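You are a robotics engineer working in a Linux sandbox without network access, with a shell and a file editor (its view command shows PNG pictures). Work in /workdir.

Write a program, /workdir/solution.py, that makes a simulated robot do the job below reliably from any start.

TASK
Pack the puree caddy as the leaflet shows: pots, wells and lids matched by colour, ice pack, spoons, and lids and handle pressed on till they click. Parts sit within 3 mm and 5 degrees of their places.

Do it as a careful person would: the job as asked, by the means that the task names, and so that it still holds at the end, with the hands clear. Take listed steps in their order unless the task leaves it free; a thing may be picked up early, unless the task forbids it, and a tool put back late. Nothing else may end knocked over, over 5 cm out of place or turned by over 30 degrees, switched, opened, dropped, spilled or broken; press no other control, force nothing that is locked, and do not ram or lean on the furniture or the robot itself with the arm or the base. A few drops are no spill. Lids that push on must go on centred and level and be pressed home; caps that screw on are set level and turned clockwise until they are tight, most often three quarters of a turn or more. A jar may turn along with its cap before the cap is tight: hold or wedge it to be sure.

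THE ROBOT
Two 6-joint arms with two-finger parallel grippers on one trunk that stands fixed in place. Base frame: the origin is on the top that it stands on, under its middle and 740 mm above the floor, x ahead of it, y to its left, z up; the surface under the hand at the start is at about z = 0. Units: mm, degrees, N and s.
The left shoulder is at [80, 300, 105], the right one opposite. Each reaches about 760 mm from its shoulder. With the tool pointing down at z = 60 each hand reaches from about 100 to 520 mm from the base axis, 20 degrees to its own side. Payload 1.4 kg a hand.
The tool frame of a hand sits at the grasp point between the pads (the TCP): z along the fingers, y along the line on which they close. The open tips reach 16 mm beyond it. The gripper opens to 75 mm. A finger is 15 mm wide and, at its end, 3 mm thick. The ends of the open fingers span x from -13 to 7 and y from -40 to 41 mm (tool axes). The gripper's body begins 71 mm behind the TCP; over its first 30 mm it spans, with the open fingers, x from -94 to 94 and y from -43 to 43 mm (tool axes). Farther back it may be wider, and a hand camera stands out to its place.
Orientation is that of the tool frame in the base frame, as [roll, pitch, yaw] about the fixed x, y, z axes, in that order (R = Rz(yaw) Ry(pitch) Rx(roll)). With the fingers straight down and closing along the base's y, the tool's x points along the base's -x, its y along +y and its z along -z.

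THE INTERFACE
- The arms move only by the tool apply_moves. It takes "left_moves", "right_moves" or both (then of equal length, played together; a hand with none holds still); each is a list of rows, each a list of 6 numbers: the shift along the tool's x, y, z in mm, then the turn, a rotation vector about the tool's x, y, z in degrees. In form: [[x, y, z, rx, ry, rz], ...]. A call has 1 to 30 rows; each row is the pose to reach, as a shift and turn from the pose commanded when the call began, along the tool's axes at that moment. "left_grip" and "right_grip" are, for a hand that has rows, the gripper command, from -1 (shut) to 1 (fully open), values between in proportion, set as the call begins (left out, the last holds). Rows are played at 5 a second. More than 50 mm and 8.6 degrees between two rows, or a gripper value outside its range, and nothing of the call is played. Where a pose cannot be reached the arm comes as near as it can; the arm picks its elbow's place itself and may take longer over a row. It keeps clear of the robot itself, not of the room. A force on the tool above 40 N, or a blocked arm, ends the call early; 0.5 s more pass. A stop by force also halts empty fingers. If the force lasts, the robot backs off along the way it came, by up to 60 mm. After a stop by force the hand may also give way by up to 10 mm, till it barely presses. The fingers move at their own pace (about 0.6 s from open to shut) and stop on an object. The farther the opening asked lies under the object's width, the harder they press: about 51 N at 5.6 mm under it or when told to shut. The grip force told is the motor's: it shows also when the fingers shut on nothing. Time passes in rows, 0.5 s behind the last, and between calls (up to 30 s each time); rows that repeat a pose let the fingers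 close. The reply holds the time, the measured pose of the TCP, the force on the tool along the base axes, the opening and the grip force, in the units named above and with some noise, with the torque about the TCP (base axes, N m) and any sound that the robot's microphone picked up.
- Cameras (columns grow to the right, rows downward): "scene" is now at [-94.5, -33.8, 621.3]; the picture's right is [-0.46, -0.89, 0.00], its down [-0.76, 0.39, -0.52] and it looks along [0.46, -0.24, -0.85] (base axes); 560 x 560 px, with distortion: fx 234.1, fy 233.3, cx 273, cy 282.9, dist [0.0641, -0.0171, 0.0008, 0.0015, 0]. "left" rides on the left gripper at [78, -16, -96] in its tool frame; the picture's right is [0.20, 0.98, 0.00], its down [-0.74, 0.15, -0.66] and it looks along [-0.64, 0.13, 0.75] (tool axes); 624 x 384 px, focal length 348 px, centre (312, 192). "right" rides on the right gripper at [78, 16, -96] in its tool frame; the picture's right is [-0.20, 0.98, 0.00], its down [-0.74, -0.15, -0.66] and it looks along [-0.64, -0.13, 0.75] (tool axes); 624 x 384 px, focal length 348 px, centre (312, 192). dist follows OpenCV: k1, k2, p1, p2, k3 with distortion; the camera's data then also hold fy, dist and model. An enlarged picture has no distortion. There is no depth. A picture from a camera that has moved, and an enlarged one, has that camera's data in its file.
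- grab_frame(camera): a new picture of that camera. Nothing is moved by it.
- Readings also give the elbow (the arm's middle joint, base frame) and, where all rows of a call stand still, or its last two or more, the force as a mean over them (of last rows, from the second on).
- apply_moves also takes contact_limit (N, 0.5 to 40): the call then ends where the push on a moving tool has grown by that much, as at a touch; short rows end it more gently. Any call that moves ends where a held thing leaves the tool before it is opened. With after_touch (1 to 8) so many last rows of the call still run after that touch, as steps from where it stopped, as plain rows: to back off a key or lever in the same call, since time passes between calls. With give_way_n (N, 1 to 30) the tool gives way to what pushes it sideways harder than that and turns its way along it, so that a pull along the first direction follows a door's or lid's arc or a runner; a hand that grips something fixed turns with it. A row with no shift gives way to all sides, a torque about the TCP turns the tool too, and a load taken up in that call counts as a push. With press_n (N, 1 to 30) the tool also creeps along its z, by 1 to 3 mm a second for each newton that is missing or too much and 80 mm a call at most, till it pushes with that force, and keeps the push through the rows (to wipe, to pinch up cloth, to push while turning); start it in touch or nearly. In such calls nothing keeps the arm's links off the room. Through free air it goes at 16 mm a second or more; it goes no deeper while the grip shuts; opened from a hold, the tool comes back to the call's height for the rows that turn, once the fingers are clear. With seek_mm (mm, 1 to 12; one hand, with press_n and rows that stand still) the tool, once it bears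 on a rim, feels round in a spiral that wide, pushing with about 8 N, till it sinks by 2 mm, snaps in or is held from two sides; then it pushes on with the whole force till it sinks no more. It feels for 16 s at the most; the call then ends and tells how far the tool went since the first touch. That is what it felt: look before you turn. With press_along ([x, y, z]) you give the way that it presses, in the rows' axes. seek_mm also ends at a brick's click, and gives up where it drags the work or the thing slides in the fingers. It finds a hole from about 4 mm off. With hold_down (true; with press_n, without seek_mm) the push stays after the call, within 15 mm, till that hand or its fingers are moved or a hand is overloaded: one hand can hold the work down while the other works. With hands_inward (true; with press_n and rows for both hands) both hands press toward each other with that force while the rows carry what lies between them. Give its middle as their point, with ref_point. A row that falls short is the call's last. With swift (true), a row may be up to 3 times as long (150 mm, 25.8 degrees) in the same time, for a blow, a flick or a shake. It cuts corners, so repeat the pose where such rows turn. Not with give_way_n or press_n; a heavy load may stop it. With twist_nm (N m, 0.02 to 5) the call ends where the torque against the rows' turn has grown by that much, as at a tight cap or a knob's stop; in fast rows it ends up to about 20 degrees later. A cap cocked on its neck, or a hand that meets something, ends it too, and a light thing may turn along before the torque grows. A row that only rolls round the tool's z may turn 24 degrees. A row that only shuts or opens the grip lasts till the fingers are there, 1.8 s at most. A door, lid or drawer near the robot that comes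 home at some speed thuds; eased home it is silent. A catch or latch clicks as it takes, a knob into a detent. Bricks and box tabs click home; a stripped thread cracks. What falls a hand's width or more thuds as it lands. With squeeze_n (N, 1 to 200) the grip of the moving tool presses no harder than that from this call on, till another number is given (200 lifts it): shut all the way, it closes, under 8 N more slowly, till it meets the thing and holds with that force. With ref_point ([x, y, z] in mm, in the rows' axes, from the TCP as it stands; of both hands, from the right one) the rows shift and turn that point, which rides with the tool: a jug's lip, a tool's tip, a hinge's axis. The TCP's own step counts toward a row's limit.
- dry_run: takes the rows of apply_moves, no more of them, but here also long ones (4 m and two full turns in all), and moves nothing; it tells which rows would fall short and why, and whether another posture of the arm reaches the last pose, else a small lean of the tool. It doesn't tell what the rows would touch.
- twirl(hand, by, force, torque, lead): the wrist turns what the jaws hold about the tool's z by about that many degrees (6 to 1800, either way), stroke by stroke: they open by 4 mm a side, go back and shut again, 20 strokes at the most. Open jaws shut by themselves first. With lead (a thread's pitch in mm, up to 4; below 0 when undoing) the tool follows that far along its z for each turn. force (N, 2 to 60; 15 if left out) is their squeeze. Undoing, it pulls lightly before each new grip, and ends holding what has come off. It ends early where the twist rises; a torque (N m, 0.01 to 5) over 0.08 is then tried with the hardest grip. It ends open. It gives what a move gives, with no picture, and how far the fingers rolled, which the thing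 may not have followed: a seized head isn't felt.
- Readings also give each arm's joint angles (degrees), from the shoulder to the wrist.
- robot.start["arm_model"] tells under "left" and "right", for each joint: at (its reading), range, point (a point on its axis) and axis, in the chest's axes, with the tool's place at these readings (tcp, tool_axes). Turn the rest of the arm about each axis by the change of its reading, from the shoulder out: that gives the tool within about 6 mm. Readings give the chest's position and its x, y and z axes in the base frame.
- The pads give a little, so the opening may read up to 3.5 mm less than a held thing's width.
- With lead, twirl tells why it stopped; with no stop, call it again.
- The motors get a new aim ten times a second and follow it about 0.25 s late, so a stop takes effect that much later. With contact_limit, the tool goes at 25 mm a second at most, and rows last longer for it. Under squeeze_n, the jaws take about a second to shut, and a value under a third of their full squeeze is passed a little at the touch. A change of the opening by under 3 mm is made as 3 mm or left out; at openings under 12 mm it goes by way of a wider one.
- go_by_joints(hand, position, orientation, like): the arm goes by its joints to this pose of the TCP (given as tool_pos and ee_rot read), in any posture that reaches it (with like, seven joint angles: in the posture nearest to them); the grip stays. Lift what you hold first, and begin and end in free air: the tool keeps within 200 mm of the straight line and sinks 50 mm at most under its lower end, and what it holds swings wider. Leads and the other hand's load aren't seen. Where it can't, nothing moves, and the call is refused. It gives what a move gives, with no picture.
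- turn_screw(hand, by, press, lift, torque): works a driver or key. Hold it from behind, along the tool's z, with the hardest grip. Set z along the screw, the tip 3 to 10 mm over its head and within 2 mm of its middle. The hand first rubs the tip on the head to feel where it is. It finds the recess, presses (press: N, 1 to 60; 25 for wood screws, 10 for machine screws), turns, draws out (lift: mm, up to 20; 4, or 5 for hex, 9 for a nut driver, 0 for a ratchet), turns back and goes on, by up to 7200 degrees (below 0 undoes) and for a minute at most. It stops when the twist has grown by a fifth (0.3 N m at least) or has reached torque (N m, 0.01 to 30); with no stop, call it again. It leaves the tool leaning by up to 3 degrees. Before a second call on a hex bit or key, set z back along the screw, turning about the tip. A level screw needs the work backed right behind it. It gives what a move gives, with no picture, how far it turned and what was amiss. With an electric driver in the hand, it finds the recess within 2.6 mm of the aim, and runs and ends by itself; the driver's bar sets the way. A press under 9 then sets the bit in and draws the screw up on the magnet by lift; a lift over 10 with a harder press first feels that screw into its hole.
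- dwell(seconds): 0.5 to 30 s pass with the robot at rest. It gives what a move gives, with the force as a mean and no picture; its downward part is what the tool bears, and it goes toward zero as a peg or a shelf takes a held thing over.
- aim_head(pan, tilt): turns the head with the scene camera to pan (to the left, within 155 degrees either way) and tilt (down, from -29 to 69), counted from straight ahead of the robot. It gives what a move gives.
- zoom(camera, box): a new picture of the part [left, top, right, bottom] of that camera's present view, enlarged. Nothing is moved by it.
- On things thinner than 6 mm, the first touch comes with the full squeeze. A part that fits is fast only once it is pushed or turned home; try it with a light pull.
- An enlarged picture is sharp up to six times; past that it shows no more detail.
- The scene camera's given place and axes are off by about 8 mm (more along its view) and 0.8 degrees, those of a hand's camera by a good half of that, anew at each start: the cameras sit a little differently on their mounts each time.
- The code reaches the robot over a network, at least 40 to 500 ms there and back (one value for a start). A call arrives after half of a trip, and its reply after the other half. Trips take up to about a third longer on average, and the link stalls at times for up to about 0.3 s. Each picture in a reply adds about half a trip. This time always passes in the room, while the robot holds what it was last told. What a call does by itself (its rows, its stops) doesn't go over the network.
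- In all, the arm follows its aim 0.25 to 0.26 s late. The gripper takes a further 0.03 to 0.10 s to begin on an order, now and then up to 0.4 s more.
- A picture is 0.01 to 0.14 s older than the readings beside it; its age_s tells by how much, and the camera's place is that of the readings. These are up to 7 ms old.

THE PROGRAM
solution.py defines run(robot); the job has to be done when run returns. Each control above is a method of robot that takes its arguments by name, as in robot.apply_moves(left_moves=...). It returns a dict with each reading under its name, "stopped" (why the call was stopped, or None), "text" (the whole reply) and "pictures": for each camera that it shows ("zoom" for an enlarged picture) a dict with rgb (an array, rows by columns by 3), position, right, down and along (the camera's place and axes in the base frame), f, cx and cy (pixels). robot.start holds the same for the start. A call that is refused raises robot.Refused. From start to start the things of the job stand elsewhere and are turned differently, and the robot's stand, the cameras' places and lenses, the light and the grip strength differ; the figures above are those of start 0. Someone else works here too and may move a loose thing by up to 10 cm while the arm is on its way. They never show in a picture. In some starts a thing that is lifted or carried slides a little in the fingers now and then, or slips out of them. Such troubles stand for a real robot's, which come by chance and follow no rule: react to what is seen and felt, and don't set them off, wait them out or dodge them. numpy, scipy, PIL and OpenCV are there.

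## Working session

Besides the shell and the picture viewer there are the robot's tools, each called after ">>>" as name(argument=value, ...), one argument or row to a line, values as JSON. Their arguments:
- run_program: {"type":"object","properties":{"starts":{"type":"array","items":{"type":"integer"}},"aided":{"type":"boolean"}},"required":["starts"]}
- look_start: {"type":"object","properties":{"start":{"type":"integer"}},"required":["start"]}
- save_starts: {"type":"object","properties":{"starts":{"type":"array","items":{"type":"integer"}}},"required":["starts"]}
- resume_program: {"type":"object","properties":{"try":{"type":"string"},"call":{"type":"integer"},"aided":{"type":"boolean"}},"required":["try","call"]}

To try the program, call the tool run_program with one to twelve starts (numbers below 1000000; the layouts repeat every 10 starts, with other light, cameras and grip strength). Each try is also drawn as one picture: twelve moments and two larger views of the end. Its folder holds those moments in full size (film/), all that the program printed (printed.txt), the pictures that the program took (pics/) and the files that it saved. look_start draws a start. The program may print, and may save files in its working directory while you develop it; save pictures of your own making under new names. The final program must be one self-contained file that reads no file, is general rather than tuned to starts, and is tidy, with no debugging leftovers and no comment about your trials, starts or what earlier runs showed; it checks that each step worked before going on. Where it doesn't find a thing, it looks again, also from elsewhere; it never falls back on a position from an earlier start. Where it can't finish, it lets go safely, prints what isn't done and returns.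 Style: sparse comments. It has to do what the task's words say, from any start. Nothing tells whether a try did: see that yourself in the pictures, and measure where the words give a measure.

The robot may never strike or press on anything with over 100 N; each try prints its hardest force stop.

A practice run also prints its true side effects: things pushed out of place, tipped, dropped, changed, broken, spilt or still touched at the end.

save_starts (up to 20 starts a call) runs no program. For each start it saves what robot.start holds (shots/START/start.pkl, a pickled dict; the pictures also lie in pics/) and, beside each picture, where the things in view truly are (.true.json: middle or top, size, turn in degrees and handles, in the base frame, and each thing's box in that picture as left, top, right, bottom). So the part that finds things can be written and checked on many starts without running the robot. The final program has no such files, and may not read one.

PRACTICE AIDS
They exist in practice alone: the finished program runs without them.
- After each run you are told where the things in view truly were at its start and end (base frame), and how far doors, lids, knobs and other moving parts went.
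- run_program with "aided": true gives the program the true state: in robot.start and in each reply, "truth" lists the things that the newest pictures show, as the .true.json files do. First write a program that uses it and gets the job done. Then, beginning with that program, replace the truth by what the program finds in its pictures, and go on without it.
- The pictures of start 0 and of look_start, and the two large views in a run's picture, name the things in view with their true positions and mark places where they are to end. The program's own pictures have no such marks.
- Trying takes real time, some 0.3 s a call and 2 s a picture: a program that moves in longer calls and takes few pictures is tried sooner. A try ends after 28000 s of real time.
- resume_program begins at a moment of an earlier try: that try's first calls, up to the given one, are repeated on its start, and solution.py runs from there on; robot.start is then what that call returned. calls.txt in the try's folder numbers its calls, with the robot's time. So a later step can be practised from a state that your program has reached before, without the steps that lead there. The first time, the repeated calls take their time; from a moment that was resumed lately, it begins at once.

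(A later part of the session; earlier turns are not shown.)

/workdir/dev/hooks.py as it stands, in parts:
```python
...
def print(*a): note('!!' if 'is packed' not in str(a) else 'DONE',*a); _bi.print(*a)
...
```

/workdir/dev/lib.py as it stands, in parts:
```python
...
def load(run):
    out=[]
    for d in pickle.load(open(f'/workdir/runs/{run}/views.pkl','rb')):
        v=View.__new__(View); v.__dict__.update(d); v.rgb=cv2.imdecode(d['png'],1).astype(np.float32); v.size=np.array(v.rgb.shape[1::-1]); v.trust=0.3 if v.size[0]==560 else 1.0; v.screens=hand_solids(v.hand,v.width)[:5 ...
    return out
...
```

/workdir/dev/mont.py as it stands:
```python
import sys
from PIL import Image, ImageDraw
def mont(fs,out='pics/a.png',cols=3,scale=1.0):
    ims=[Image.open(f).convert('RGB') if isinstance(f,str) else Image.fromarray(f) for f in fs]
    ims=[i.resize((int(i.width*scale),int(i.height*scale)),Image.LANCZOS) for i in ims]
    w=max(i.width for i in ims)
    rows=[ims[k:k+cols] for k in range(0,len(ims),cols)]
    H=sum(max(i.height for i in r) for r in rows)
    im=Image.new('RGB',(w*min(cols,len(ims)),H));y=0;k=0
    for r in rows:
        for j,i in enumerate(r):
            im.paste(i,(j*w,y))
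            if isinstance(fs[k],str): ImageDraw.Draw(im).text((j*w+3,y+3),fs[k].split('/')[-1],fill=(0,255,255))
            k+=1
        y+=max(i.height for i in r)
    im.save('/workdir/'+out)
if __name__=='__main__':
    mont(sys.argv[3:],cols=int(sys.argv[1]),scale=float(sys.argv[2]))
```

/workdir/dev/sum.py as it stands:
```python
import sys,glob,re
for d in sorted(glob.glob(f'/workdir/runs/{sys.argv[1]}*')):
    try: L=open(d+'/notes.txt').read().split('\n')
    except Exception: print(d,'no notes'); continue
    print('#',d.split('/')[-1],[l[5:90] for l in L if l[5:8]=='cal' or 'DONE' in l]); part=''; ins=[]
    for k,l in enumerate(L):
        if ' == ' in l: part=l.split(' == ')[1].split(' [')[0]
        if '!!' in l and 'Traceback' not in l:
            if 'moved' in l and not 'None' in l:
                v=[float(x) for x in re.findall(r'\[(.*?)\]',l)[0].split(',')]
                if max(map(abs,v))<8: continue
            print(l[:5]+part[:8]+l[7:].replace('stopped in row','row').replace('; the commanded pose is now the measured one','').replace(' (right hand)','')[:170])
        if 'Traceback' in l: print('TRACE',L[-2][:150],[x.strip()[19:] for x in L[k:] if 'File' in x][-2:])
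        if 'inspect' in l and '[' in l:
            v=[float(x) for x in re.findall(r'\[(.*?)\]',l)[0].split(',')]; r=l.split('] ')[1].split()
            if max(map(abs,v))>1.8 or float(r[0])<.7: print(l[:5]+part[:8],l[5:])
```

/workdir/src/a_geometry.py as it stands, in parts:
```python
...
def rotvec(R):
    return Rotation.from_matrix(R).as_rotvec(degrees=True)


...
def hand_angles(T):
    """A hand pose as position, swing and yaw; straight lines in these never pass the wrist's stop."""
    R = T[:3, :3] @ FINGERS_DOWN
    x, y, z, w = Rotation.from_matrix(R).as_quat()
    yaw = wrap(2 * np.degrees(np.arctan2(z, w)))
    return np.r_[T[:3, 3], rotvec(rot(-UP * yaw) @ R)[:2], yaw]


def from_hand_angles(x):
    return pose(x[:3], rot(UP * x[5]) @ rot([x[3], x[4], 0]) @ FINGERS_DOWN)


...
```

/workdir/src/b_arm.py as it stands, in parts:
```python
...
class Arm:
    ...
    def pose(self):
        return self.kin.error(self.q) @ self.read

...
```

>>> run_program(
  starts=[200,201,202,203,204,205,206,207,208,209],
)

```text
start 200: the program ran to its end; ended at 450 s after 369 calls; force stops 0; side effects: none; picture: runs/025_start200/film.png
truly, at the start (base frame, mm): puree caddy middle [284.0, -241.0, 15.0], turned -91.0 degrees; carrot puree pot middle [318.0, 69.0, 39.0], turned -112.0 degrees; pea puree pot middle [238.0, -32.0, 39.0], turned -92.0 degrees; plum puree pot middle [323.0, -27.0, 39.0], turned -72.0 degrees; banana puree pot middle [233.0, 64.0, 39.0], turned -52.0 degrees; ice pack middle [420.0, 26.0, 35.0], turned -87.0 degrees; feeding spoon middle [395.0, -440.0, 71.0], turned -90.0 degrees; feeding spoon middle [395.0, -520.0, 71.0], turned -90.0 degrees; orange pot lid middle [240.0, -528.0, 15.0], turned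 -90.0 degrees; green pot lid middle [325.0, -432.0, 15.0], turned -90.0 degrees; purple pot lid middle [240.0, -432.0, 15.0], turned -90.0 degrees; yellow pot lid middle [325.0, -528.0, 15.0], turned -90.0 degrees; caddy handle middle [437.0, -480.0, 70.0], turned -90.0 degrees; right caddy parts board middle [325.0, -480.0, 17.0], turned -90.0 degrees; small laundry bin middle [305.0, -735.0, 38.0], turned -90.0 degrees; orange t-shirt middle [317.0, -742.0, 33.0], its own corners (two of the hem, then the upper outer ends) [[262.0, -773.0, 6.0], [273.0, -707.0, 6.0], [298.0, -658.0, 8.0], [345.0, -766.0, 5.0]], the middle of its top edge [317.0, -680.0, 31.0], 21% lying open
truly, at the end (base frame, mm): puree caddy middle [284.0, -241.0, 15.0], turned -91.0 degrees; carrot puree pot middle [334.0, -201.0, 31.0], turned -91.0 degrees; pea puree pot middle [332.0, -285.0, 31.0], turned -92.0 degrees; plum puree pot middle [234.0, -199.0, 31.0], turned -92.0 degrees; banana puree pot middle [233.0, -282.0, 31.0], turned -91.0 degrees; ice pack middle [420.0, 26.0, 35.0], turned -87.0 degrees; feeding spoon middle [395.0, -440.0, 71.0], turned -90.0 degrees; feeding spoon middle [395.0, -520.0, 71.0], turned -90.0 degrees; orange pot lid middle [334.0, -201.0, 55.0], turned -50.0 degrees; green pot lid middle [332.0, -285.0, 55.0], turned -70.0 degrees; purple pot lid middle [234.0, -199.0, 55.0], turned -10.0 degrees; yellow pot lid middle [324.0, -526.0, 15.0], turned -90.0 degrees; caddy handle middle [437.0, -480.0, 70.0], turned -90.0 degrees; right caddy parts board middle [325.0, -480.0, 17.0], turned -90.0 degrees; small laundry bin middle [305.0, -735.0, 38.0], turned -90.0 degrees; orange t-shirt middle [317.0, -742.0, 33.0], its own corners (two of the hem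, then the upper outer ends) [[262.0, -773.0, 6.0], [273.0, -707.0, 6.0], [298.0, -658.0, 8.0], [345.0, -766.0, 5.0]], the middle of its top edge [317.0, -680.0, 31.0], 21% lying open
Trying again: the hand fell short of its goal.
Trying again: the hand fell short of its goal.
Trying again: the hand fell short of its goal.
Trying again: the hand fell short of its goal.
Trying again: the hand fell short of its goal.
Trying again: the hand fell short of its goal.
Trying again: the hand fell short of its goal.
Stopped: the yellow lid could not be packed.
Not packed: yellow lid, ice pack, far spoon, near spoon, handle.

start 201: the program ran to its end; ended at 571 s after 528 calls; force stops 0; side effects: none; picture: runs/025_start201/film.png
truly, at the start (base frame, mm): puree caddy middle [279.0, -237.0, 15.0], turned -95.0 degrees; carrot puree pot middle [330.0, 59.0, 39.0], turned -112.0 degrees; pea puree pot middle [250.0, -41.0, 39.0], turned -92.0 degrees; plum puree pot middle [335.0, -37.0, 39.0], turned -72.0 degrees; banana puree pot middle [245.0, 55.0, 39.0], turned -52.0 degrees; ice pack middle [432.0, 16.0, 35.0], turned -87.0 degrees; feeding spoon middle [395.0, -440.0, 71.0], turned -90.0 degrees; feeding spoon middle [395.0, -520.0, 71.0], turned -90.0 degrees; orange pot lid middle [240.0, -528.0, 15.0], turned -90.0 degrees; green pot lid middle [325.0, -432.0, 15.0], turned -90.0 degrees; purple pot lid middle [240.0, -432.0, 15.0], turned -90.0 degrees; yellow pot lid middle [325.0, -528.0, 15.0], turned -90.0 degrees; caddy handle middle [437.0, -480.0, 70.0], turned -90.0 degrees; right caddy parts board middle [325.0, -480.0, 17.0], turned -90.0 degrees; small laundry bin middle [305.0, -735.0, 38.0], turned -90.0 degrees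; orange t-shirt middle [317.0, -742.0, 33.0], its own corners (two of the hem, then the upper outer ends) [[262.0, -773.0, 6.0], [273.0, -707.0, 6.0], [298.0, -658.0, 8.0], [345.0, -766.0, 5.0]], the middle of its top edge [317.0, -680.0, 31.0], 21% lying open
truly, at the end (base frame, mm): puree caddy middle [279.0, -238.0, 15.0], turned -95.0 degrees; carrot puree pot middle [331.0, -200.0, 31.0], turned -93.0 degrees; pea puree pot middle [324.0, -283.0, 31.0], turned -95.0 degrees; plum puree pot middle [232.0, -193.0, 31.0], turned -95.0 degrees; banana puree pot middle [224.0, -275.0, 31.0], turned -95.0 degrees; ice pack middle [279.0, -238.0, 37.0], turned -95.0 degrees; feeding spoon middle [218.0, -333.0, 66.0], turned -95.0 degrees; feeding spoon middle [322.0, -341.0, 66.0], turned -95.0 degrees; orange pot lid middle [331.0, -200.0, 55.0], turned -50.0 degrees; green pot lid middle [324.0, -283.0, 55.0], turned -90.0 degrees; purple pot lid middle [232.0, -193.0, 55.0], turned -50.0 degrees; yellow pot lid middle [224.0, -275.0, 55.0], turned -109.0 degrees; caddy handle middle [279.0, -238.0, 67.0], turned -95.0 degrees; right caddy parts board middle [325.0, -480.0, 17.0], turned -90.0 degrees; small laundry bin middle [305.0, -735.0, 38.0], turned -90.0 degrees; orange t-shirt middle [317.0, -742.0, 33.0], its own corners (two of the hem, then the upper outer ends) [[262.0, -773.0, 6.0], [273.0, -707.0, 6.0], [298.0, -658.0, 8.0], [345.0, -766.0, 5.0]], the middle of its top edge [317.0, -680.0, 31.0], 21% lying open
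The caddy is packed.

start 202: the program ran to its end; ended at 745 s after 637 calls; force stops 0; side effects: none; picture: runs/025_start202/film.png
truly, at the start (base frame, mm): puree caddy middle [288.0, -231.0, 15.0], turned -93.0 degrees; carrot puree pot middle [324.0, 58.0, 39.0], turned -115.0 degrees; pea puree pot middle [239.0, -38.0, 39.0], turned -95.0 degrees; plum puree pot middle [324.0, -38.0, 39.0], turned -75.0 degrees; banana puree pot middle [239.0, 58.0, 39.0], turned -55.0 degrees; ice pack middle [424.0, 10.0, 35.0], turned -90.0 degrees; feeding spoon middle [399.0, -448.0, 71.0], turned -95.0 degrees; feeding spoon middle [392.0, -528.0, 71.0], turned -95.0 degrees; orange pot lid middle [237.0, -522.0, 15.0], turned -95.0 degrees; green pot lid middle [330.0, -434.0, 15.0], turned -95.0 degrees; purple pot lid middle [245.0, -427.0, 15.0], turned -95.0 degrees; yellow pot lid middle [321.0, -530.0, 15.0], turned -95.0 degrees; caddy handle middle [437.0, -492.0, 70.0], turned -95.0 degrees; right caddy parts board middle [326.0, -482.0, 17.0], turned -95.0 degrees; small laundry bin middle [305.0, -735.0, 38.0], turned -90.0 degrees; orange t-shirt middle [317.0, -742.0, 33.0], its own corners (two of the hem, then the upper outer ends) [[262.0, -773.0, 6.0], [273.0, -707.0, 6.0], [298.0, -658.0, 8.0], [345.0, -766.0, 5.0]], the middle of its top edge [317.0, -680.0, 31.0], 21% lying open
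truly, at the end (base frame, mm): puree caddy middle [281.0, -219.0, 15.0], turned -95.0 degrees; carrot puree pot middle [333.0, -181.0, 31.0], turned -95.0 degrees; pea puree pot middle [328.0, -265.0, 31.0], turned -96.0 degrees; plum puree pot middle [234.0, -173.0, 31.0], turned -95.0 degrees; banana puree pot middle [228.0, -256.0, 31.0], turned -95.0 degrees; ice pack middle [281.0, -219.0, 37.0], turned -95.0 degrees; feeding spoon middle [221.0, -313.0, 66.0], turned -95.0 degrees; feeding spoon middle [324.0, -323.0, 66.0], turned -95.0 degrees; orange pot lid middle [333.0, -181.0, 55.0], turned -74.0 degrees; green pot lid middle [328.0, -265.0, 55.0], turned -57.0 degrees; purple pot lid middle [234.0, -173.0, 55.0], turned -17.0 degrees; yellow pot lid middle [228.0, -256.0, 55.0], turned -37.0 degrees; caddy handle middle [281.0, -219.0, 67.0], turned -95.0 degrees; right caddy parts board middle [326.0, -482.0, 17.0], turned -95.0 degrees; small laundry bin middle [305.0, -735.0, 38.0], turned -90.0 degrees; orange t-shirt middle [317.0, -742.0, 33.0], its own corners (two of the hem, then the upper outer ends) [[262.0, -773.0, 6.0], [273.0, -707.0, 6.0], [298.0, -658.0, 8.0], [345.0, -766.0, 5.0]], the middle of its top edge [317.0, -680.0, 31.0], 21% lying open
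The caddy is packed.

start 203: the program ran to its end; ended at 663 s after 552 calls; force stops 0; side effects: none; picture: runs/025_start203/film.png
truly, at the start (base frame, mm): puree caddy middle [266.0, -226.0, 15.0], turned -88.0 degrees; carrot puree pot middle [330.0, 77.0, 39.0], turned -110.0 degrees; pea puree pot middle [253.0, -26.0, 39.0], turned -90.0 degrees; plum puree pot middle [338.0, -19.0, 39.0], turned -70.0 degrees; banana puree pot middle [245.0, 70.0, 39.0], turned -50.0 degrees; ice pack middle [434.0, 37.0, 35.0], turned -85.0 degrees; feeding spoon middle [375.0, -442.0, 71.0], turned -87.0 degrees; feeding spoon middle [379.0, -522.0, 71.0], turned -87.0 degrees; orange pot lid middle [225.0, -539.0, 15.0], turned -87.0 degrees; green pot lid middle [304.0, -438.0, 15.0], turned -87.0 degrees; purple pot lid middle [220.0, -443.0, 15.0], turned -87.0 degrees; yellow pot lid middle [310.0, -534.0, 15.0], turned -87.0 degrees; caddy handle middle [419.0, -480.0, 70.0], turned -87.0 degrees; right caddy parts board middle [307.0, -486.0, 17.0], turned -87.0 degrees; small laundry bin middle [305.0, -735.0, 38.0], turned -90.0 degrees; orange t-shirt middle [317.0, -742.0, 33.0], its own corners (two of the hem, then the upper outer ends) [[262.0, -773.0, 6.0], [273.0, -707.0, 6.0], [298.0, -658.0, 8.0], [345.0, -766.0, 5.0]], the middle of its top edge [317.0, -680.0, 31.0], 21% lying open
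truly, at the end (base frame, mm): puree caddy middle [266.0, -226.0, 15.0], turned -88.0 degrees; carrot puree pot middle [314.0, -183.0, 31.0], turned -89.0 degrees; pea puree pot middle [317.0, -265.0, 31.0], turned -89.0 degrees; plum puree pot middle [214.0, -186.0, 31.0], turned -88.0 degrees; banana puree pot middle [217.0, -270.0, 31.0], turned -89.0 degrees; ice pack middle [266.0, -226.0, 37.0], turned -89.0 degrees; feeding spoon middle [216.0, -327.0, 66.0], turned -88.0 degrees; feeding spoon middle [320.0, -324.0, 66.0], turned -89.0 degrees; orange pot lid middle [314.0, -183.0, 55.0], turned -67.0 degrees; green pot lid middle [317.0, -265.0, 55.0], turned -86.0 degrees; purple pot lid middle [214.0, -186.0, 55.0], turned -6.0 degrees; yellow pot lid middle [217.0, -270.0, 55.0], turned -107.0 degrees; caddy handle middle [266.0, -226.0, 67.0], turned -88.0 degrees; right caddy parts board middle [307.0, -486.0, 17.0], turned -87.0 degrees; small laundry bin middle [305.0, -735.0, 38.0], turned -90.0 degrees; orange t-shirt middle [317.0, -742.0, 33.0], its own corners (two of the hem, then the upper outer ends) [[262.0, -773.0, 6.0], [273.0, -707.0, 6.0], [298.0, -658.0, 8.0], [345.0, -766.0, 5.0]], the middle of its top edge [317.0, -680.0, 31.0], 21% lying open
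The caddy is packed.

start 204: the program ran to its end; ended at 720 s after 616 calls; force stops 0; side effects: none; picture: runs/025_start204/film.png
truly, at the start (base frame, mm): puree caddy middle [262.0, -242.0, 15.0], turned -89.0 degrees; carrot puree pot middle [315.0, 65.0, 39.0], turned -109.0 degrees; pea puree pot middle [240.0, -39.0, 39.0], turned -89.0 degrees; plum puree pot middle [325.0, -31.0, 39.0], turned -69.0 degrees; banana puree pot middle [230.0, 56.0, 39.0], turned -49.0 degrees; ice pack middle [419.0, 27.0, 35.0], turned -84.0 degrees; feeding spoon middle [392.0, -442.0, 71.0], turned -89.0 degrees; feeding spoon middle [393.0, -522.0, 71.0], turned -89.0 degrees; orange pot lid middle [238.0, -532.0, 15.0], turned -89.0 degrees; green pot lid middle [322.0, -435.0, 15.0], turned -89.0 degrees; purple pot lid middle [237.0, -436.0, 15.0], turned -89.0 degrees; yellow pot lid middle [323.0, -531.0, 15.0], turned -89.0 degrees; caddy handle middle [435.0, -481.0, 70.0], turned -89.0 degrees; right caddy parts board middle [323.0, -483.0, 17.0], turned -89.0 degrees; small laundry bin middle [305.0, -735.0, 38.0], turned -90.0 degrees; orange t-shirt middle [317.0, -742.0, 33.0], its own corners (two of the hem, then the upper outer ends) [[262.0, -773.0, 6.0], [273.0, -707.0, 6.0], [298.0, -658.0, 8.0], [345.0, -766.0, 5.0]], the middle of its top edge [317.0, -680.0, 31.0], 21% lying open
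truly, at the end (base frame, mm): puree caddy middle [262.0, -242.0, 15.0], turned -89.0 degrees; carrot puree pot middle [311.0, -199.0, 31.0], turned -86.0 degrees; pea puree pot middle [312.0, -284.0, 31.0], turned -86.0 degrees; plum puree pot middle [211.0, -200.0, 31.0], turned -90.0 degrees; banana puree pot middle [212.0, -285.0, 31.0], turned -91.0 degrees; ice pack middle [261.0, -242.0, 37.0], turned -89.0 degrees; feeding spoon middle [211.0, -343.0, 66.0], turned -89.0 degrees; feeding spoon middle [315.0, -342.0, 66.0], turned -90.0 degrees; orange pot lid middle [311.0, -199.0, 55.0], turned 11.0 degrees; green pot lid middle [312.0, -284.0, 55.0], turned -89.0 degrees; purple pot lid middle [211.0, -200.0, 55.0], turned -29.0 degrees; yellow pot lid middle [212.0, -285.0, 55.0], turned -109.0 degrees; caddy handle middle [262.0, -242.0, 67.0], turned -89.0 degrees; right caddy parts board middle [323.0, -483.0, 17.0], turned -89.0 degrees; small laundry bin middle [305.0, -735.0, 38.0], turned -90.0 degrees; orange t-shirt middle [317.0, -742.0, 33.0], its own corners (two of the hem, then the upper outer ends) [[262.0, -773.0, 6.0], [273.0, -707.0, 6.0], [298.0, -658.0, 8.0], [345.0, -766.0, 5.0]], the middle of its top edge [317.0, -680.0, 31.0], 21% lying open
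The caddy is packed.

start 205: the program ran to its end; ended at 671 s after 529 calls; force stops 0; side effects: none; picture: runs/025_start205/film.png
truly, at the start (base frame, mm): puree caddy middle [284.0, -240.0, 15.0], turned -93.0 degrees; carrot puree pot middle [329.0, 63.0, 39.0], turned -112.0 degrees; pea puree pot middle [249.0, -37.0, 39.0], turned -92.0 degrees; plum puree pot middle [333.0, -33.0, 39.0], turned -72.0 degrees; banana puree pot middle [244.0, 59.0, 39.0], turned -52.0 degrees; ice pack middle [431.0, 20.0, 35.0], turned -87.0 degrees; feeding spoon middle [397.0, -448.0, 71.0], turned -89.0 degrees; feeding spoon middle [398.0, -528.0, 71.0], turned -89.0 degrees; orange pot lid middle [244.0, -539.0, 15.0], turned -89.0 degrees; green pot lid middle [327.0, -442.0, 15.0], turned -89.0 degrees; purple pot lid middle [242.0, -443.0, 15.0], turned -89.0 degrees; yellow pot lid middle [329.0, -537.0, 15.0], turned -89.0 degrees; caddy handle middle [440.0, -487.0, 70.0], turned -89.0 degrees; right caddy parts board middle [328.0, -490.0, 17.0], turned -89.0 degrees; small laundry bin middle [305.0, -735.0, 38.0], turned -90.0 degrees; orange t-shirt middle [317.0, -742.0, 33.0], its own corners (two of the hem, then the upper outer ends) [[262.0, -773.0, 6.0], [273.0, -707.0, 6.0], [298.0, -658.0, 8.0], [345.0, -766.0, 5.0]], the middle of its top edge [317.0, -680.0, 31.0], 21% lying open
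truly, at the end (base frame, mm): puree caddy middle [284.0, -240.0, 15.0], turned -93.0 degrees; carrot puree pot middle [335.0, -200.0, 31.0], turned -93.0 degrees; pea puree pot middle [332.0, -284.0, 31.0], turned -92.0 degrees; plum puree pot middle [235.0, -196.0, 31.0], turned -96.0 degrees; banana puree pot middle [232.0, -280.0, 31.0], turned -92.0 degrees; ice pack middle [285.0, -240.0, 37.0], turned -92.0 degrees; feeding spoon middle [227.0, -338.0, 66.0], turned -92.0 degrees; feeding spoon middle [331.0, -343.0, 66.0], turned -93.0 degrees; orange pot lid middle [335.0, -200.0, 55.0], turned -69.0 degrees; green pot lid middle [332.0, -284.0, 55.0], turned -69.0 degrees; purple pot lid middle [235.0, -196.0, 55.0], turned -9.0 degrees; yellow pot lid middle [232.0, -280.0, 55.0], turned -108.0 degrees; caddy handle middle [284.0, -240.0, 67.0], turned -92.0 degrees; right caddy parts board middle [328.0, -490.0, 17.0], turned -89.0 degrees; small laundry bin middle [305.0, -735.0, 38.0], turned -90.0 degrees; orange t-shirt middle [317.0, -742.0, 33.0], its own corners (two of the hem, then the upper outer ends) [[262.0, -773.0, 6.0], [273.0, -707.0, 6.0], [298.0, -658.0, 8.0], [345.0, -766.0, 5.0]], the middle of its top edge [317.0, -680.0, 31.0], 21% lying open
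The caddy is packed.

start 206: the program ran to its end; ended at 670 s after 540 calls; force stops 0; side effects: none; picture: runs/025_start206/film.png
truly, at the start (base frame, mm): puree caddy middle [293.0, -243.0, 15.0], turned -90.0 degrees; carrot puree pot middle [338.0, 72.0, 39.0], turned -119.0 degrees; pea puree pot middle [247.0, -18.0, 39.0], turned -99.0 degrees; plum puree pot middle [332.0, -24.0, 39.0], turned -79.0 degrees; banana puree pot middle [254.0, 78.0, 39.0], turned -59.0 degrees; ice pack middle [435.0, 17.0, 35.0], turned -94.0 degrees; feeding spoon middle [393.0, -440.0, 71.0], turned -89.0 degrees; feeding spoon middle [394.0, -520.0, 71.0], turned -89.0 degrees; orange pot lid middle [239.0, -529.0, 15.0], turned -89.0 degrees; green pot lid middle [323.0, -432.0, 15.0], turned -89.0 degrees; purple pot lid middle [238.0, -433.0, 15.0], turned -89.0 degrees; yellow pot lid middle [324.0, -528.0, 15.0], turned -89.0 degrees; caddy handle middle [435.0, -479.0, 70.0], turned -89.0 degrees; right caddy parts board middle [323.0, -480.0, 17.0], turned -89.0 degrees; small laundry bin middle [305.0, -735.0, 38.0], turned -90.0 degrees; orange t-shirt middle [317.0, -742.0, 33.0], its own corners (two of the hem, then the upper outer ends) [[262.0, -773.0, 6.0], [273.0, -707.0, 6.0], [298.0, -658.0, 8.0], [345.0, -766.0, 5.0]], the middle of its top edge [317.0, -680.0, 31.0], 21% lying open
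truly, at the end (base frame, mm): puree caddy middle [293.0, -243.0, 15.0], turned -90.0 degrees; carrot puree pot middle [342.0, -201.0, 31.0], turned -90.0 degrees; pea puree pot middle [342.0, -285.0, 31.0], turned -90.0 degrees; plum puree pot middle [242.0, -202.0, 31.0], turned -90.0 degrees; banana puree pot middle [243.0, -285.0, 31.0], turned -90.0 degrees; ice pack middle [292.0, -242.0, 37.0], turned -90.0 degrees; feeding spoon middle [241.0, -342.0, 66.0], turned -89.0 degrees; feeding spoon middle [345.0, -342.0, 66.0], turned -90.0 degrees; orange pot lid middle [342.0, -201.0, 55.0], turned -50.0 degrees; green pot lid middle [342.0, -285.0, 55.0], turned -49.0 degrees; purple pot lid middle [242.0, -202.0, 55.0], turned -8.0 degrees; yellow pot lid middle [243.0, -285.0, 55.0], turned -109.0 degrees; caddy handle middle [293.0, -243.0, 67.0], turned -90.0 degrees; right caddy parts board middle [324.0, -480.0, 17.0], turned -89.0 degrees; small laundry bin middle [305.0, -735.0, 38.0], turned -90.0 degrees; orange t-shirt middle [317.0, -742.0, 33.0], its own corners (two of the hem, then the upper outer ends) [[262.0, -773.0, 6.0], [273.0, -707.0, 6.0], [298.0, -658.0, 8.0], [345.0, -766.0, 5.0]], the middle of its top edge [317.0, -680.0, 31.0], 21% lying open
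The caddy is packed.

start 207: the simulator could not run this start; take another

start 208: the program ran to its end; ended at 617 s after 556 calls; force stops 0; side effects: none; picture: runs/025_start208/film.png
truly, at the start (base frame, mm): puree caddy middle [288.0, -237.0, 15.0], turned -95.0 degrees; carrot puree pot middle [331.0, 65.0, 39.0], turned -121.0 degrees; pea puree pot middle [237.0, -22.0, 39.0], turned -101.0 degrees; plum puree pot middle [321.0, -31.0, 39.0], turned -81.0 degrees; banana puree pot middle [246.0, 73.0, 39.0], turned -61.0 degrees; ice pack middle [426.0, 7.0, 35.0], turned -96.0 degrees; feeding spoon middle [395.0, -440.0, 71.0], turned -90.0 degrees; feeding spoon middle [395.0, -520.0, 71.0], turned -90.0 degrees; orange pot lid middle [240.0, -528.0, 15.0], turned -90.0 degrees; green pot lid middle [325.0, -432.0, 15.0], turned -90.0 degrees; purple pot lid middle [240.0, -432.0, 15.0], turned -90.0 degrees; yellow pot lid middle [325.0, -528.0, 15.0], turned -90.0 degrees; caddy handle middle [437.0, -480.0, 70.0], turned -90.0 degrees; right caddy parts board middle [325.0, -480.0, 17.0], turned -90.0 degrees; small laundry bin middle [305.0, -735.0, 38.0], turned -90.0 degrees; orange t-shirt middle [317.0, -742.0, 33.0], its own corners (two of the hem, then the upper outer ends) [[262.0, -773.0, 6.0], [273.0, -707.0, 6.0], [298.0, -658.0, 8.0], [345.0, -766.0, 5.0]], the middle of its top edge [317.0, -680.0, 31.0], 21% lying open
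truly, at the end (base frame, mm): puree caddy middle [288.0, -237.0, 15.0], turned -95.0 degrees; carrot puree pot middle [341.0, -199.0, 31.0], turned -94.0 degrees; pea puree pot middle [334.0, -284.0, 31.0], turned -95.0 degrees; plum puree pot middle [241.0, -192.0, 31.0], turned -94.0 degrees; banana puree pot middle [235.0, -275.0, 31.0], turned -95.0 degrees; ice pack middle [288.0, -237.0, 37.0], turned -95.0 degrees; feeding spoon middle [228.0, -333.0, 66.0], turned -94.0 degrees; feeding spoon middle [331.0, -342.0, 66.0], turned -94.0 degrees; orange pot lid middle [341.0, -199.0, 55.0], turned -71.0 degrees; green pot lid middle [334.0, -284.0, 55.0], turned -70.0 degrees; purple pot lid middle [241.0, -192.0, 55.0], turned -9.0 degrees; yellow pot lid middle [235.0, -275.0, 55.0], turned -109.0 degrees; caddy handle middle [288.0, -237.0, 67.0], turned -95.0 degrees; right caddy parts board middle [325.0, -480.0, 17.0], turned -90.0 degrees; small laundry bin middle [305.0, -735.0, 38.0], turned -90.0 degrees; orange t-shirt middle [317.0, -742.0, 33.0], its own corners (two of the hem, then the upper outer ends) [[262.0, -773.0, 6.0], [273.0, -707.0, 6.0], [298.0, -658.0, 8.0], [345.0, -766.0, 5.0]], the middle of its top edge [317.0, -680.0, 31.0], 21% lying open
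The caddy is packed.

start 209: the program ran to its end; ended at 638 s after 537 calls; force stops 0; side effects: none; picture: runs/025_start209/film.png
truly, at the start (base frame, mm): puree caddy middle [281.0, -231.0, 15.0], turned -87.0 degrees; carrot puree pot middle [332.0, 70.0, 39.0], turned -115.0 degrees; pea puree pot middle [247.0, -26.0, 39.0], turned -95.0 degrees; plum puree pot middle [332.0, -26.0, 39.0], turned -75.0 degrees; banana puree pot middle [247.0, 70.0, 39.0], turned -55.0 degrees; ice pack middle [432.0, 22.0, 35.0], turned -90.0 degrees; feeding spoon middle [382.0, -442.0, 71.0], turned -87.0 degrees; feeding spoon middle [386.0, -522.0, 71.0], turned -87.0 degrees; orange pot lid middle [232.0, -538.0, 15.0], turned -87.0 degrees; green pot lid middle [312.0, -438.0, 15.0], turned -87.0 degrees; purple pot lid middle [227.0, -442.0, 15.0], turned -87.0 degrees; yellow pot lid middle [317.0, -533.0, 15.0], turned -87.0 degrees; caddy handle middle [426.0, -479.0, 70.0], turned -87.0 degrees; right caddy parts board middle [314.0, -485.0, 17.0], turned -87.0 degrees; small laundry bin middle [305.0, -735.0, 38.0], turned -90.0 degrees; orange t-shirt middle [317.0, -742.0, 33.0], its own corners (two of the hem, then the upper outer ends) [[262.0, -773.0, 6.0], [273.0, -707.0, 6.0], [298.0, -658.0, 8.0], [345.0, -766.0, 5.0]], the middle of its top edge [317.0, -680.0, 31.0], 21% lying open
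truly, at the end (base frame, mm): puree caddy middle [281.0, -231.0, 15.0], turned -87.0 degrees; carrot puree pot middle [327.0, -187.0, 31.0], turned -88.0 degrees; pea puree pot middle [333.0, -272.0, 31.0], turned -89.0 degrees; plum puree pot middle [228.0, -192.0, 31.0], turned -89.0 degrees; banana puree pot middle [232.0, -276.0, 31.0], turned -87.0 degrees; ice pack middle [281.0, -232.0, 37.0], turned -88.0 degrees; feeding spoon middle [233.0, -334.0, 66.0], turned -88.0 degrees; feeding spoon middle [336.0, -329.0, 66.0], turned -88.0 degrees; orange pot lid middle [327.0, -187.0, 55.0], turned -66.0 degrees; green pot lid middle [333.0, -272.0, 55.0], turned -67.0 degrees; purple pot lid middle [228.0, -192.0, 55.0], turned -7.0 degrees; yellow pot lid middle [232.0, -276.0, 55.0], turned -106.0 degrees; caddy handle middle [281.0, -231.0, 67.0], turned -87.0 degrees; right caddy parts board middle [314.0, -486.0, 17.0], turned -87.0 degrees; small laundry bin middle [305.0, -735.0, 38.0], turned -90.0 degrees; orange t-shirt middle [317.0, -742.0, 33.0], its own corners (two of the hem, then the upper outer ends) [[262.0, -773.0, 6.0], [273.0, -707.0, 6.0], [298.0, -658.0, 8.0], [345.0, -766.0, 5.0]], the middle of its top edge [317.0, -680.0, 31.0], 21% lying open
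The caddy is packed.
```

```bash
cd /workdir && python3 dev/sum.py 025 | grep -v measure_held | cut -c1-230 | head -70; sed -n '/== yellow lid/,$p' runs/025_start200/notes.txt | cut -c1-250 | head -30
```

```text
# 025_start200 ['cal [276.5,-243.9,30.] -91.42 16 [-11.3,9.3]']
 410 yellow l press failed [-1.1,-0.8,8.4]
 417 yellow l Trying again: the hand fell short of its goal.
 422 yellow l Trying again: the hand fell short of its goal.
 425 yellow l Trying again: the hand fell short of its goal.
 428 yellow l Trying again: the hand fell short of its goal.
 431 yellow l Trying again: the hand fell short of its goal.
 434 yellow l Trying again: the hand fell short of its goal.
 437 yellow l Trying again: the hand fell short of its goal.
 437 yellow l Stopped: the yellow lid could not be packed.
 443 yellow l STOP row 11: the force on the tool changed by as much as was asked; the commanded pose now  [310.2,-525.1,26.2] [-2.4,2.5,-0.7] 54.80
 449 yellow l Not packed: yellow lid, ice pack, far spoon, near spoon, handle.
# 025_start201 ['cal [285.2,-239.4,30.] -94.90 16 [25.9,-9.2]', 'DONE The caddy is packed.']
# 025_start202 ['cal [196.7,-222.1,30.] -95.11 12 [-18.7,-5.]', 'cal [272.6,-222.5,30.] -95.19 16 [-19.9,-5.9]', 'DONE The caddy is packed.']
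  16  cal [211.4,-221.3,30.] -94.45 0 [-6.4,-6.7]
  16  no visit [131.4,-351.3,130.,0.,0.,50.]
  16  no visit [151.4,-301.3,80.,0.,8.,45.]
  27  no visit [161.7,-242.1,75.,0.,0.,25.]
  43  no visit [221.2,-161.8,95.,-0.,-18.,-80.]
  88  slid 78.33 [273.2,-222.4,30.] -95.35
# 025_start203 ['cal [264.7,-228.1,30.] -88.67 16 [0.2,-12.2]', 'DONE The caddy is packed.']
 111 pea pot moved pea pot [15.4,34.9,-4.2,2.]
# 025_start204 ['cal [261.5,-241.8,30.] -89.62 16 [-8.1,-7.6]', 'DONE The caddy is packed.']
 277 orange l moved purple lid [-6.3,-29.9,-0.3,0.]
 578 far spoo lower False [-1.4,-0.2,23.4,-0.3,-0.1,0.1] [0.2,-0.3,17.]
# 025_start205 ['cal [275.5,-237.5,30.] -92.50 16 [-8.9,-7.1]', 'DONE The caddy is packed.']
# 025_start206 ['cal [298.2,-242.1,30.] -89.65 16 [0.9,-14.]', 'DONE The caddy is packed.']
 211 banana p moved banana pot [5.2,-54.6,-0.1,2.]
# 025_start208 ['cal [307.7,-238.5,30.] -94.59 16 [24.6,-10.1]', 'DONE The caddy is packed.']
 187 plum pot   inspect [-0.2,-0.6,-2.,0.1,0.3,0.2] 0.98 208.00
# 025_start209 ['cal [272.9,-230.4,30.] -87.85 16 [-9.5,3.1]', 'DONE The caddy is packed.']
 354 == yellow lid [318.,-530.2,8.6] -91.41 yaw -1 lean 25 twist 40
 369   measure_held [0.7,-1.9,-0.7,-0.2,0.3,-0.]
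 377   caddy_views [0.,0.,0.,0.5,0.,0.1,0.,-0.1,0.]
 377 !!measure_held [-0.8,0.,1.1,-0.2,2.7,-0.]
 386   lower True [0.8,0.3,-0.4,0.1,-0.4,0.1] [0.9,-0.2,6.2]
 410 !! press failed [-1.1,-0.8,8.4]
 417 !! Trying again: the hand fell short of its goal.
 422 !! Trying again: the hand fell short of its goal.
 425 !! Trying again: the hand fell short of its goal.
 428 !! Trying again: the hand fell short of its goal.
 431 !! Trying again: the hand fell short of its goal.
 434 !! Trying again: the hand fell short of its goal.
 437 !! Trying again: the hand fell short of its goal.
 437 !! Stopped: the yellow lid could not be packed.
 443 !! STOP stopped in row 11 (right hand): the force on the tool changed by as much as was asked; the commanded pose now  [310.2,-525.1,26.2] [-2.4,2.5,-0.7] 54.80
 449 !! Not packed: yellow lid, ice pack, far spoon, near spoon, handle.
```

```bash
cd /workdir/runs/025_start200 && ls && awk '{print}' calls.txt | sed -n '296,369p' | cut -c1-150
```

```text
calls.txt
film
film.png
notes.txt
pics
printed.txt
solution.py
views.pkl
296 351.9 s grab_frame
297 352.1 s zoom
298 354.2 s apply_moves
299 355.2 s dry_run
300 358.8 s apply_moves
301 358.9 s grab_frame
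302 359.2 s zoom
303 360.9 s apply_moves
304 362.0 s apply_moves
305 363.7 s apply_moves
306 364.8 s apply_moves
307 364.9 s zoom
308 366.1 s apply_moves
309 368.2 s apply_moves
310 369.6 s apply_moves
311 369.8 s zoom
312 370.1 s zoom
313 376.3 s apply_moves
314 377.3 s apply_moves
315 377.5 s grab_frame
316 377.7 s zoom
317 380.3 s apply_moves
318 381.4 s apply_moves
319 382.4 s apply_moves
320 383.5 s apply_moves
321 384.6 s apply_moves
322 385.6 s apply_moves
323 386.7 s apply_moves
324 387.8 s apply_moves
325 388.9 s apply_moves
326 389.9 s apply_moves
327 391.0 s apply_moves
328 392.1 s apply_moves
329 393.1 s apply_moves
330 394.2 s apply_moves
331 395.3 s apply_moves
332 396.4 s apply_moves
333 397.4 s apply_moves
334 398.5 s apply_moves
335 399.6 s apply_moves
336 400.6 s apply_moves
337 401.7 s apply_moves
338 402.8 s apply_moves
339 403.8 s apply_moves
340 404.9 s apply_moves
341 406.0 s apply_moves
342 407.0 s apply_moves
343 408.1 s apply_moves
344 409.2 s apply_moves
345 410.2 s apply_moves
346 411.3 s apply_moves
347 412.4 s apply_moves
348 413.5 s apply_moves
349 414.5 s apply_moves
350 416.1 s apply_moves
351 417.6 s apply_moves
352 420.8 s apply_moves
353 422.3 s apply_moves
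354 423.8 s apply_moves
355 425.3 s apply_moves
356 426.8 s apply_moves
357 428.3 s apply_moves
358 429.8 s apply_moves
359 431.3 s apply_moves
360 433.0 s apply_moves
361 434.5 s apply_moves
362 436.0 s apply_moves
363 437.4 s apply_moves
364 439.0 s apply_moves
365 440.4 s apply_moves
366 443.3 s apply_moves
367 445.6 s apply_moves
368 447.5 s apply_moves
369 449.8 s apply_moves
```

```bash
cd /workdir/dev && cat resume.py st.py; cat > t.py <<'E'
from lib import *
vs=load('025_start200')
for i,v in enumerate(vs):
    if v.t>360: print(i,v.tag,v.t,hand_angles(v.hand),v.q,v.width)
E
python3 t.py
```

```text
_run=run
def run(robot):
    st=_pk.load(open('/workdir/shots/%d/start.pkl'%START,'rb'))
    a=robot.apply_moves(right_moves=[[0,0,0,0,0,0]]*2); st.update({k:v for k,v in a.items() if k!='pictures'})
    robot.start=st; arm=Arm(robot); arm.move(hand_pose([240,-400,160],0),hand_pose([157,-537,150],0)); arm.command_known=False; arm.reset_command(); st.update({k:v for k,v in arm.reply.items() if k!='pictures'})
    st['pictures']={c:robot.grab_frame(camera=c)['pictures'][c] for c in ('scene','right')}
    robot.start=st
    try: _run(robot)
    except Exception: note('!!',_tb.format_exc())
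    dump()
START=6
99 pick 364.8 [ 310.43 -528.74   28.05   -0.1   -24.9    -1.33] [-45.7   9.4 116.4  34.6  73.6 -39.2] 70.0
100 pick 369.6 [ 310.96 -529.57   39.67   -0.29  -25.09   -1.57] [-45.7   8.4 114.7  37.   73.7 -38.9] 54.8
101 pick 369.6 [ 310.96 -529.57   39.67   -0.29  -25.09   -1.57] [-45.7   8.4 114.7  37.   73.7 -38.9] 54.8
102 caddy_views 377.3 [ 206.76 -288.21   85.54   -0.11  -25.58   38.53] [ -3.5 -39.8 139.   61.   73.5 -36.5] 54.8
103 track_caddy 377.3 [ 206.76 -288.21   85.54   -0.11  -25.58   38.53] [ -3.5 -39.8 139.   61.   73.5 -36.5] 54.8
```

```bash
cd /workdir && cat > solution.py <<'E'
import numpy as np
def run(robot):
    print(robot.start['text'])
    print('DRY', robot.dry_run(right_moves=[[0,0,3,0,0,0]])['text'])
    r=robot.apply_moves(right_moves=[[0.5,0,1.1,0,0,0]]*2)
    print(r['text'])
    print('DRY', robot.dry_run(right_moves=[[0,0,-20,0,0,0]])['text'])
    r=robot.apply_moves(right_moves=[[-4,0,-10,0,0,0],[-8,0,-20,0,0,0],[-8,0,-20,0,0,0]])
    print(r['text'])
E
```

```text
(no output)
```

>>> resume_program(
  try="025_start200",
  call=334,
)

```text
start 200: the program ran to its end; ended at 401 s after 4 calls; force stops 0; side effects: banana lid is still touched; picture: runs/026_start200/film.png
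truly, at the start (base frame, mm): puree caddy middle [284.0, -241.0, 15.0], turned -91.0 degrees; carrot puree pot middle [318.0, 69.0, 39.0], turned -112.0 degrees; pea puree pot middle [238.0, -32.0, 39.0], turned -92.0 degrees; plum puree pot middle [323.0, -27.0, 39.0], turned -72.0 degrees; banana puree pot middle [233.0, 64.0, 39.0], turned -52.0 degrees; ice pack middle [420.0, 26.0, 35.0], turned -87.0 degrees; feeding spoon middle [395.0, -440.0, 71.0], turned -90.0 degrees; feeding spoon middle [395.0, -520.0, 71.0], turned -90.0 degrees; orange pot lid middle [240.0, -528.0, 15.0], turned -90.0 degrees; green pot lid middle [325.0, -432.0, 15.0], turned -90.0 degrees; purple pot lid middle [240.0, -432.0, 15.0], turned -90.0 degrees; yellow pot lid middle [325.0, -528.0, 15.0], turned -90.0 degrees; caddy handle middle [437.0, -480.0, 70.0], turned -90.0 degrees; right caddy parts board middle [325.0, -480.0, 17.0], turned -90.0 degrees; small laundry bin middle [305.0, -735.0, 38.0], turned -90.0 degrees; orange t-shirt middle [317.0, -742.0, 33.0], its own corners (two of the hem, then the upper outer ends) [[262.0, -773.0, 6.0], [273.0, -707.0, 6.0], [298.0, -658.0, 8.0], [345.0, -766.0, 5.0]], the middle of its top edge [317.0, -680.0, 31.0], 21% lying open
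truly, at the end (base frame, mm): puree caddy middle [284.0, -241.0, 15.0], turned -91.0 degrees; carrot puree pot middle [334.0, -201.0, 31.0], turned -91.0 degrees; pea puree pot middle [332.0, -285.0, 31.0], turned -92.0 degrees; plum puree pot middle [234.0, -199.0, 31.0], turned -92.0 degrees; banana puree pot middle [232.0, -282.0, 31.0], turned -91.0 degrees; ice pack middle [420.0, 26.0, 35.0], turned -87.0 degrees; feeding spoon middle [395.0, -440.0, 71.0], turned -90.0 degrees; orange pot lid middle [334.0, -201.0, 55.0], turned -50.0 degrees; green pot lid middle [332.0, -285.0, 55.0], turned -70.0 degrees; purple pot lid middle [234.0, -199.0, 55.0], turned -10.0 degrees; yellow pot lid middle [232.0, -284.0, 73.0], turned -50.0 degrees; caddy handle middle [437.0, -480.0, 70.0], turned -90.0 degrees; right caddy parts board middle [325.0, -480.0, 17.0], turned -90.0 degrees; left caddy parts board middle [321.0, 21.0, 7.0], turned -87.0 degrees; puree caddy leaflet middle [586.0, -312.0, 133.0], turned -90.0 degrees
time_s: 398.5
left_tool_pos: [399.5, 296.7, 130.3]
left_ee_rot: [-179.6, 0.4, -179.5]
left_wrist_force: [0.3, 0.1, -0.4]
left_torque: [0.02, -0.03, 0.02]
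left_width: 75.0
left_grasp_force: 0.0
left_joint angles: [0.3, 24.8, 0.0, 72.9, 81.8, 89.6, 0.8]
left_elbow: [190.9, 299.0, 345.0]
right_tool_pos: [224.3, -287.9, 70.1]
right_ee_rot: [179.3, 28.5, -144.3]
right_wrist_force: [-1.7, -1.1, 9.3]
right_torque: [0.05, 0.1, 0.02]
right_width: 54.8
right_grasp_force: 37.2
right_joint angles: [-5.7, -39.2, 0.0, 143.8, 53.6, 71.1, -37.8]
right_elbow: [-86.0, -285.0, 310.1]
right joints allow a turn about the tool's z of: [0.0, -80.0]
chest position: [-0.0, -0.1, 105.0]
chest axes: [[1.0, 0.0, 0.0001], [0.0, 1.0, -0.0001], [-0.0001, 0.0001, 1.0]]
head pan, tilt: [-25.9, 51.9]
DRY every row is in reach
time_s: 399.7
left_tool_pos: [399.5, 296.7, 130.3]
left_ee_rot: [-179.6, 0.4, -179.5]
left_wrist_force: [0.9, 0.1, 0.2]
left_torque: [0.0, 0.01, -0.01]
left_width: 75.0
left_grasp_force: 0.0
left_joint angles: [0.3, 24.8, 0.0, 72.9, 81.8, 89.6, 0.8]
left_elbow: [190.9, 299.0, 345.0]
right_tool_pos: [224.3, -287.9, 70.1]
right_ee_rot: [179.3, 28.5, -144.3]
right_wrist_force: [-0.4, -1.3, 8.9]
right_torque: [0.06, 0.05, 0.0]
right_width: 54.8
right_grasp_force: 37.8
right_joint angles: [-5.7, -39.2, 0.0, 143.8, 53.6, 71.1, -37.8]
right_elbow: [-86.0, -285.0, 310.1]
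right joints allow a turn about the tool's z of: [0.0, -80.0]
chest position: [-0.0, -0.1, 105.0]
chest axes: [[1.0, 0.0, 0.0001], [0.0, 1.0, -0.0001], [-0.0001, 0.0001, 1.0]]
head pan, tilt: [-25.9, 51.9]
DRY every row is in reach
time_s: 401.1
left_tool_pos: [399.5, 296.7, 130.3]
left_ee_rot: [-179.6, 0.4, -179.5]
left_wrist_force: [-0.3, 0.1, -0.4]
left_torque: [0.01, 0.01, -0.04]
left_width: 75.0
left_grasp_force: 0.1
left_joint angles: [0.3, 24.8, 0.0, 72.9, 81.8, 89.6, 0.8]
left_elbow: [190.9, 299.0, 345.0]
right_tool_pos: [224.6, -290.0, 89.0]
right_ee_rot: [179.8, 28.7, -144.3]
right_wrist_force: [-0.9, 1.7, -1.8]
right_torque: [0.01, 0.0, -0.03]
right_width: 54.8
right_grasp_force: 37.5
right_joint angles: [-6.3, -39.4, 0.0, 139.6, 57.7, 71.1, -38.3]
right_elbow: [-87.0, -284.0, 309.0]
right joints allow a turn about the tool's z of: [0.0, -80.0]
chest position: [-0.0, -0.1, 105.0]
chest axes: [[1.0, 0.0, 0.0], [0.0, 1.0, 0.0], [0.0, 0.0, 1.0]]
head pan, tilt: [-25.9, 51.9]
```

```bash
cd /workdir && cat src/a_geometry.py src/b_arm.py > solution.py && cat >> solution.py <<'E'
def run(robot):
    r=robot.start
    read=pose(r["right_tool_pos"],Rotation.from_euler("xyz", r["right_ee_rot"], degrees=True).as_matrix())
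    def rows(Ts): return [[float(x) for x in np.r_[(inv(read)@T)[:3,3],rotvec((inv(read)@T)[:3,:3])]] for T in Ts]
    for d in ([0,0,-3],[0,0,-6],[0,0,-10],[0,0,-20],[-6,0,0],[-10,0,0],[0,-10,0],[0,10,0],[5,0,-20],[10,0,-20],[15,0,-20],[20,0,-20]):
        print(d,robot.dry_run(right_moves=rows([pose(d)@read]))['text'][:260])
    x=hand_angles(read)
    for lean in (-5,-10,-15):
        for z in (10,20):
            print(lean,z,robot.dry_run(right_moves=rows([from_hand_angles(x+[0,0,-z,0,-lean,0])]))['text'][:200])
    for yaw in (-20,-10,10,20):
        print('yaw',yaw,robot.dry_run(right_moves=rows([from_hand_angles(x+[0,0,-15,0,0,yaw])]))['text'][:200])
E
```

```text
(no output)
```

>>> resume_program(
  try="025_start200",
  call=334,
)

```text
start 200: the program ran to its end; ended at 402 s after 22 calls; force stops 0; side effects: banana lid is still touched; picture: runs/027_start200/film.png
truly, at the start (base frame, mm): puree caddy middle [284.0, -241.0, 15.0], turned -91.0 degrees; carrot puree pot middle [318.0, 69.0, 39.0], turned -112.0 degrees; pea puree pot middle [238.0, -32.0, 39.0], turned -92.0 degrees; plum puree pot middle [323.0, -27.0, 39.0], turned -72.0 degrees; banana puree pot middle [233.0, 64.0, 39.0], turned -52.0 degrees; ice pack middle [420.0, 26.0, 35.0], turned -87.0 degrees; feeding spoon middle [395.0, -440.0, 71.0], turned -90.0 degrees; feeding spoon middle [395.0, -520.0, 71.0], turned -90.0 degrees; orange pot lid middle [240.0, -528.0, 15.0], turned -90.0 degrees; green pot lid middle [325.0, -432.0, 15.0], turned -90.0 degrees; purple pot lid middle [240.0, -432.0, 15.0], turned -90.0 degrees; yellow pot lid middle [325.0, -528.0, 15.0], turned -90.0 degrees; caddy handle middle [437.0, -480.0, 70.0], turned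 -90.0 degrees; right caddy parts board middle [325.0, -480.0, 17.0], turned -90.0 degrees; small laundry bin middle [305.0, -735.0, 38.0], turned -90.0 degrees; orange t-shirt middle [317.0, -742.0, 33.0], its own corners (two of the hem, then the upper outer ends) [[262.0, -773.0, 6.0], [273.0, -707.0, 6.0], [298.0, -658.0, 8.0], [345.0, -766.0, 5.0]], the middle of its top edge [317.0, -680.0, 31.0], 21% lying open
truly, at the end (base frame, mm): puree caddy middle [284.0, -241.0, 15.0], turned -91.0 degrees; carrot puree pot middle [334.0, -201.0, 31.0], turned -91.0 degrees; pea puree pot middle [332.0, -285.0, 31.0], turned -92.0 degrees; plum puree pot middle [234.0, -199.0, 31.0], turned -92.0 degrees; banana puree pot middle [232.0, -282.0, 31.0], turned -92.0 degrees; ice pack middle [420.0, 26.0, 35.0], turned -87.0 degrees; feeding spoon middle [395.0, -520.0, 71.0], turned -90.0 degrees; orange pot lid middle [334.0, -201.0, 55.0], turned -50.0 degrees; green pot lid middle [332.0, -285.0, 55.0], turned -70.0 degrees; purple pot lid middle [234.0, -199.0, 55.0], turned -10.0 degrees; yellow pot lid middle [233.0, -282.0, 56.0], turned -50.0 degrees; caddy handle middle [437.0, -480.0, 70.0], turned -90.0 degrees; right caddy parts board middle [325.0, -480.0, 17.0], turned -90.0 degrees; left caddy parts board middle [321.0, 21.0, 7.0], turned -87.0 degrees; puree caddy leaflet middle [586.0, -312.0, 133.0], turned -90.0 degrees
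 axes)
[0, 0, -10] right hand would fall short: row 1 (row 1: the arm would meet the robot's body; short by 10.0 mm and 0.0 degrees; no clear posture reaches the last pose from here; it does with the tool turned by [-9.0, 12.0, 0.0] degrees about the base axes)
[0, 0, -20] right hand would fall short: row 1 (row 1: the arm would meet the robot's body; short by 20.0 mm and 0.0 degrees; no clear posture reaches the last pose from here; it does with the tool turned by [-9.0, 12.0, 0.0] degrees about the base axes)
[-6, 0, 0] right hand would fall short: row 1 (row 1: the arm would meet the robot's body; short by 6.0 mm and 0.0 degrees; no clear posture reaches the last pose from here; it does with the tool turned by [-9.0, 12.0, 0.0] degrees about the base axes)
[-10, 0, 0] right hand would fall short: row 1 (row 1: the arm would meet the robot's body; short by 10.0 mm and 0.0 degrees; no clear posture reaches the last pose from here; it does with the tool turned by [-9.0, 12.0, 0.0] degrees about the base axes)
[0, -10, 0] every row is in reach
[0, 10, 0] right hand would fall short: row 1 (row 1: the arm would meet the robot's body; short by 10.0 mm and 0.0 degrees; no clear posture reaches the last pose from here; it does with the tool turned by [-9.0, 12.0, 0.0] degrees about the base axes)
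[5, 0, -20] right hand would fall short: row 1 (row 1: the arm would meet the robot's body; short by 20.0 mm and 0.0 degrees; no clear posture reaches the last pose from here; it does with the tool turned by [-9.0, 12.0, 0.0] degrees about the base axes)
[10, 0, -20] every row is in reach
[15, 0, -20] every row is in reach
[20, 0, -20] every row is in reach
-5 10 every row is in reach
-5 20 right hand would fall short: row 1 (row 1: the arm would meet the robot's body; short by 20.0 mm and 5.0 degrees; no clear posture reaches the last pose from here; it does with the tool turned by [-9.
-10 10 every row is in reach
-10 20 every row is in reach
-15 10 every row is in reach
-15 20 every row is in reach
yaw -20 right hand would fall short: row 1 (row 1: the arm would meet the robot's body; short by 15.0 mm and 20.0 degrees; no clear posture reaches the last pose from here; it does with the tool turned by [-8
yaw -10 right hand would fall short: row 1 (row 1: the arm would meet the robot's body; short by 15.0 mm and 10.0 degrees; no clear posture reaches the last pose from here; it does with the tool turned by [4.
yaw 10 every row is in reach
yaw 20 every row is in reach
```

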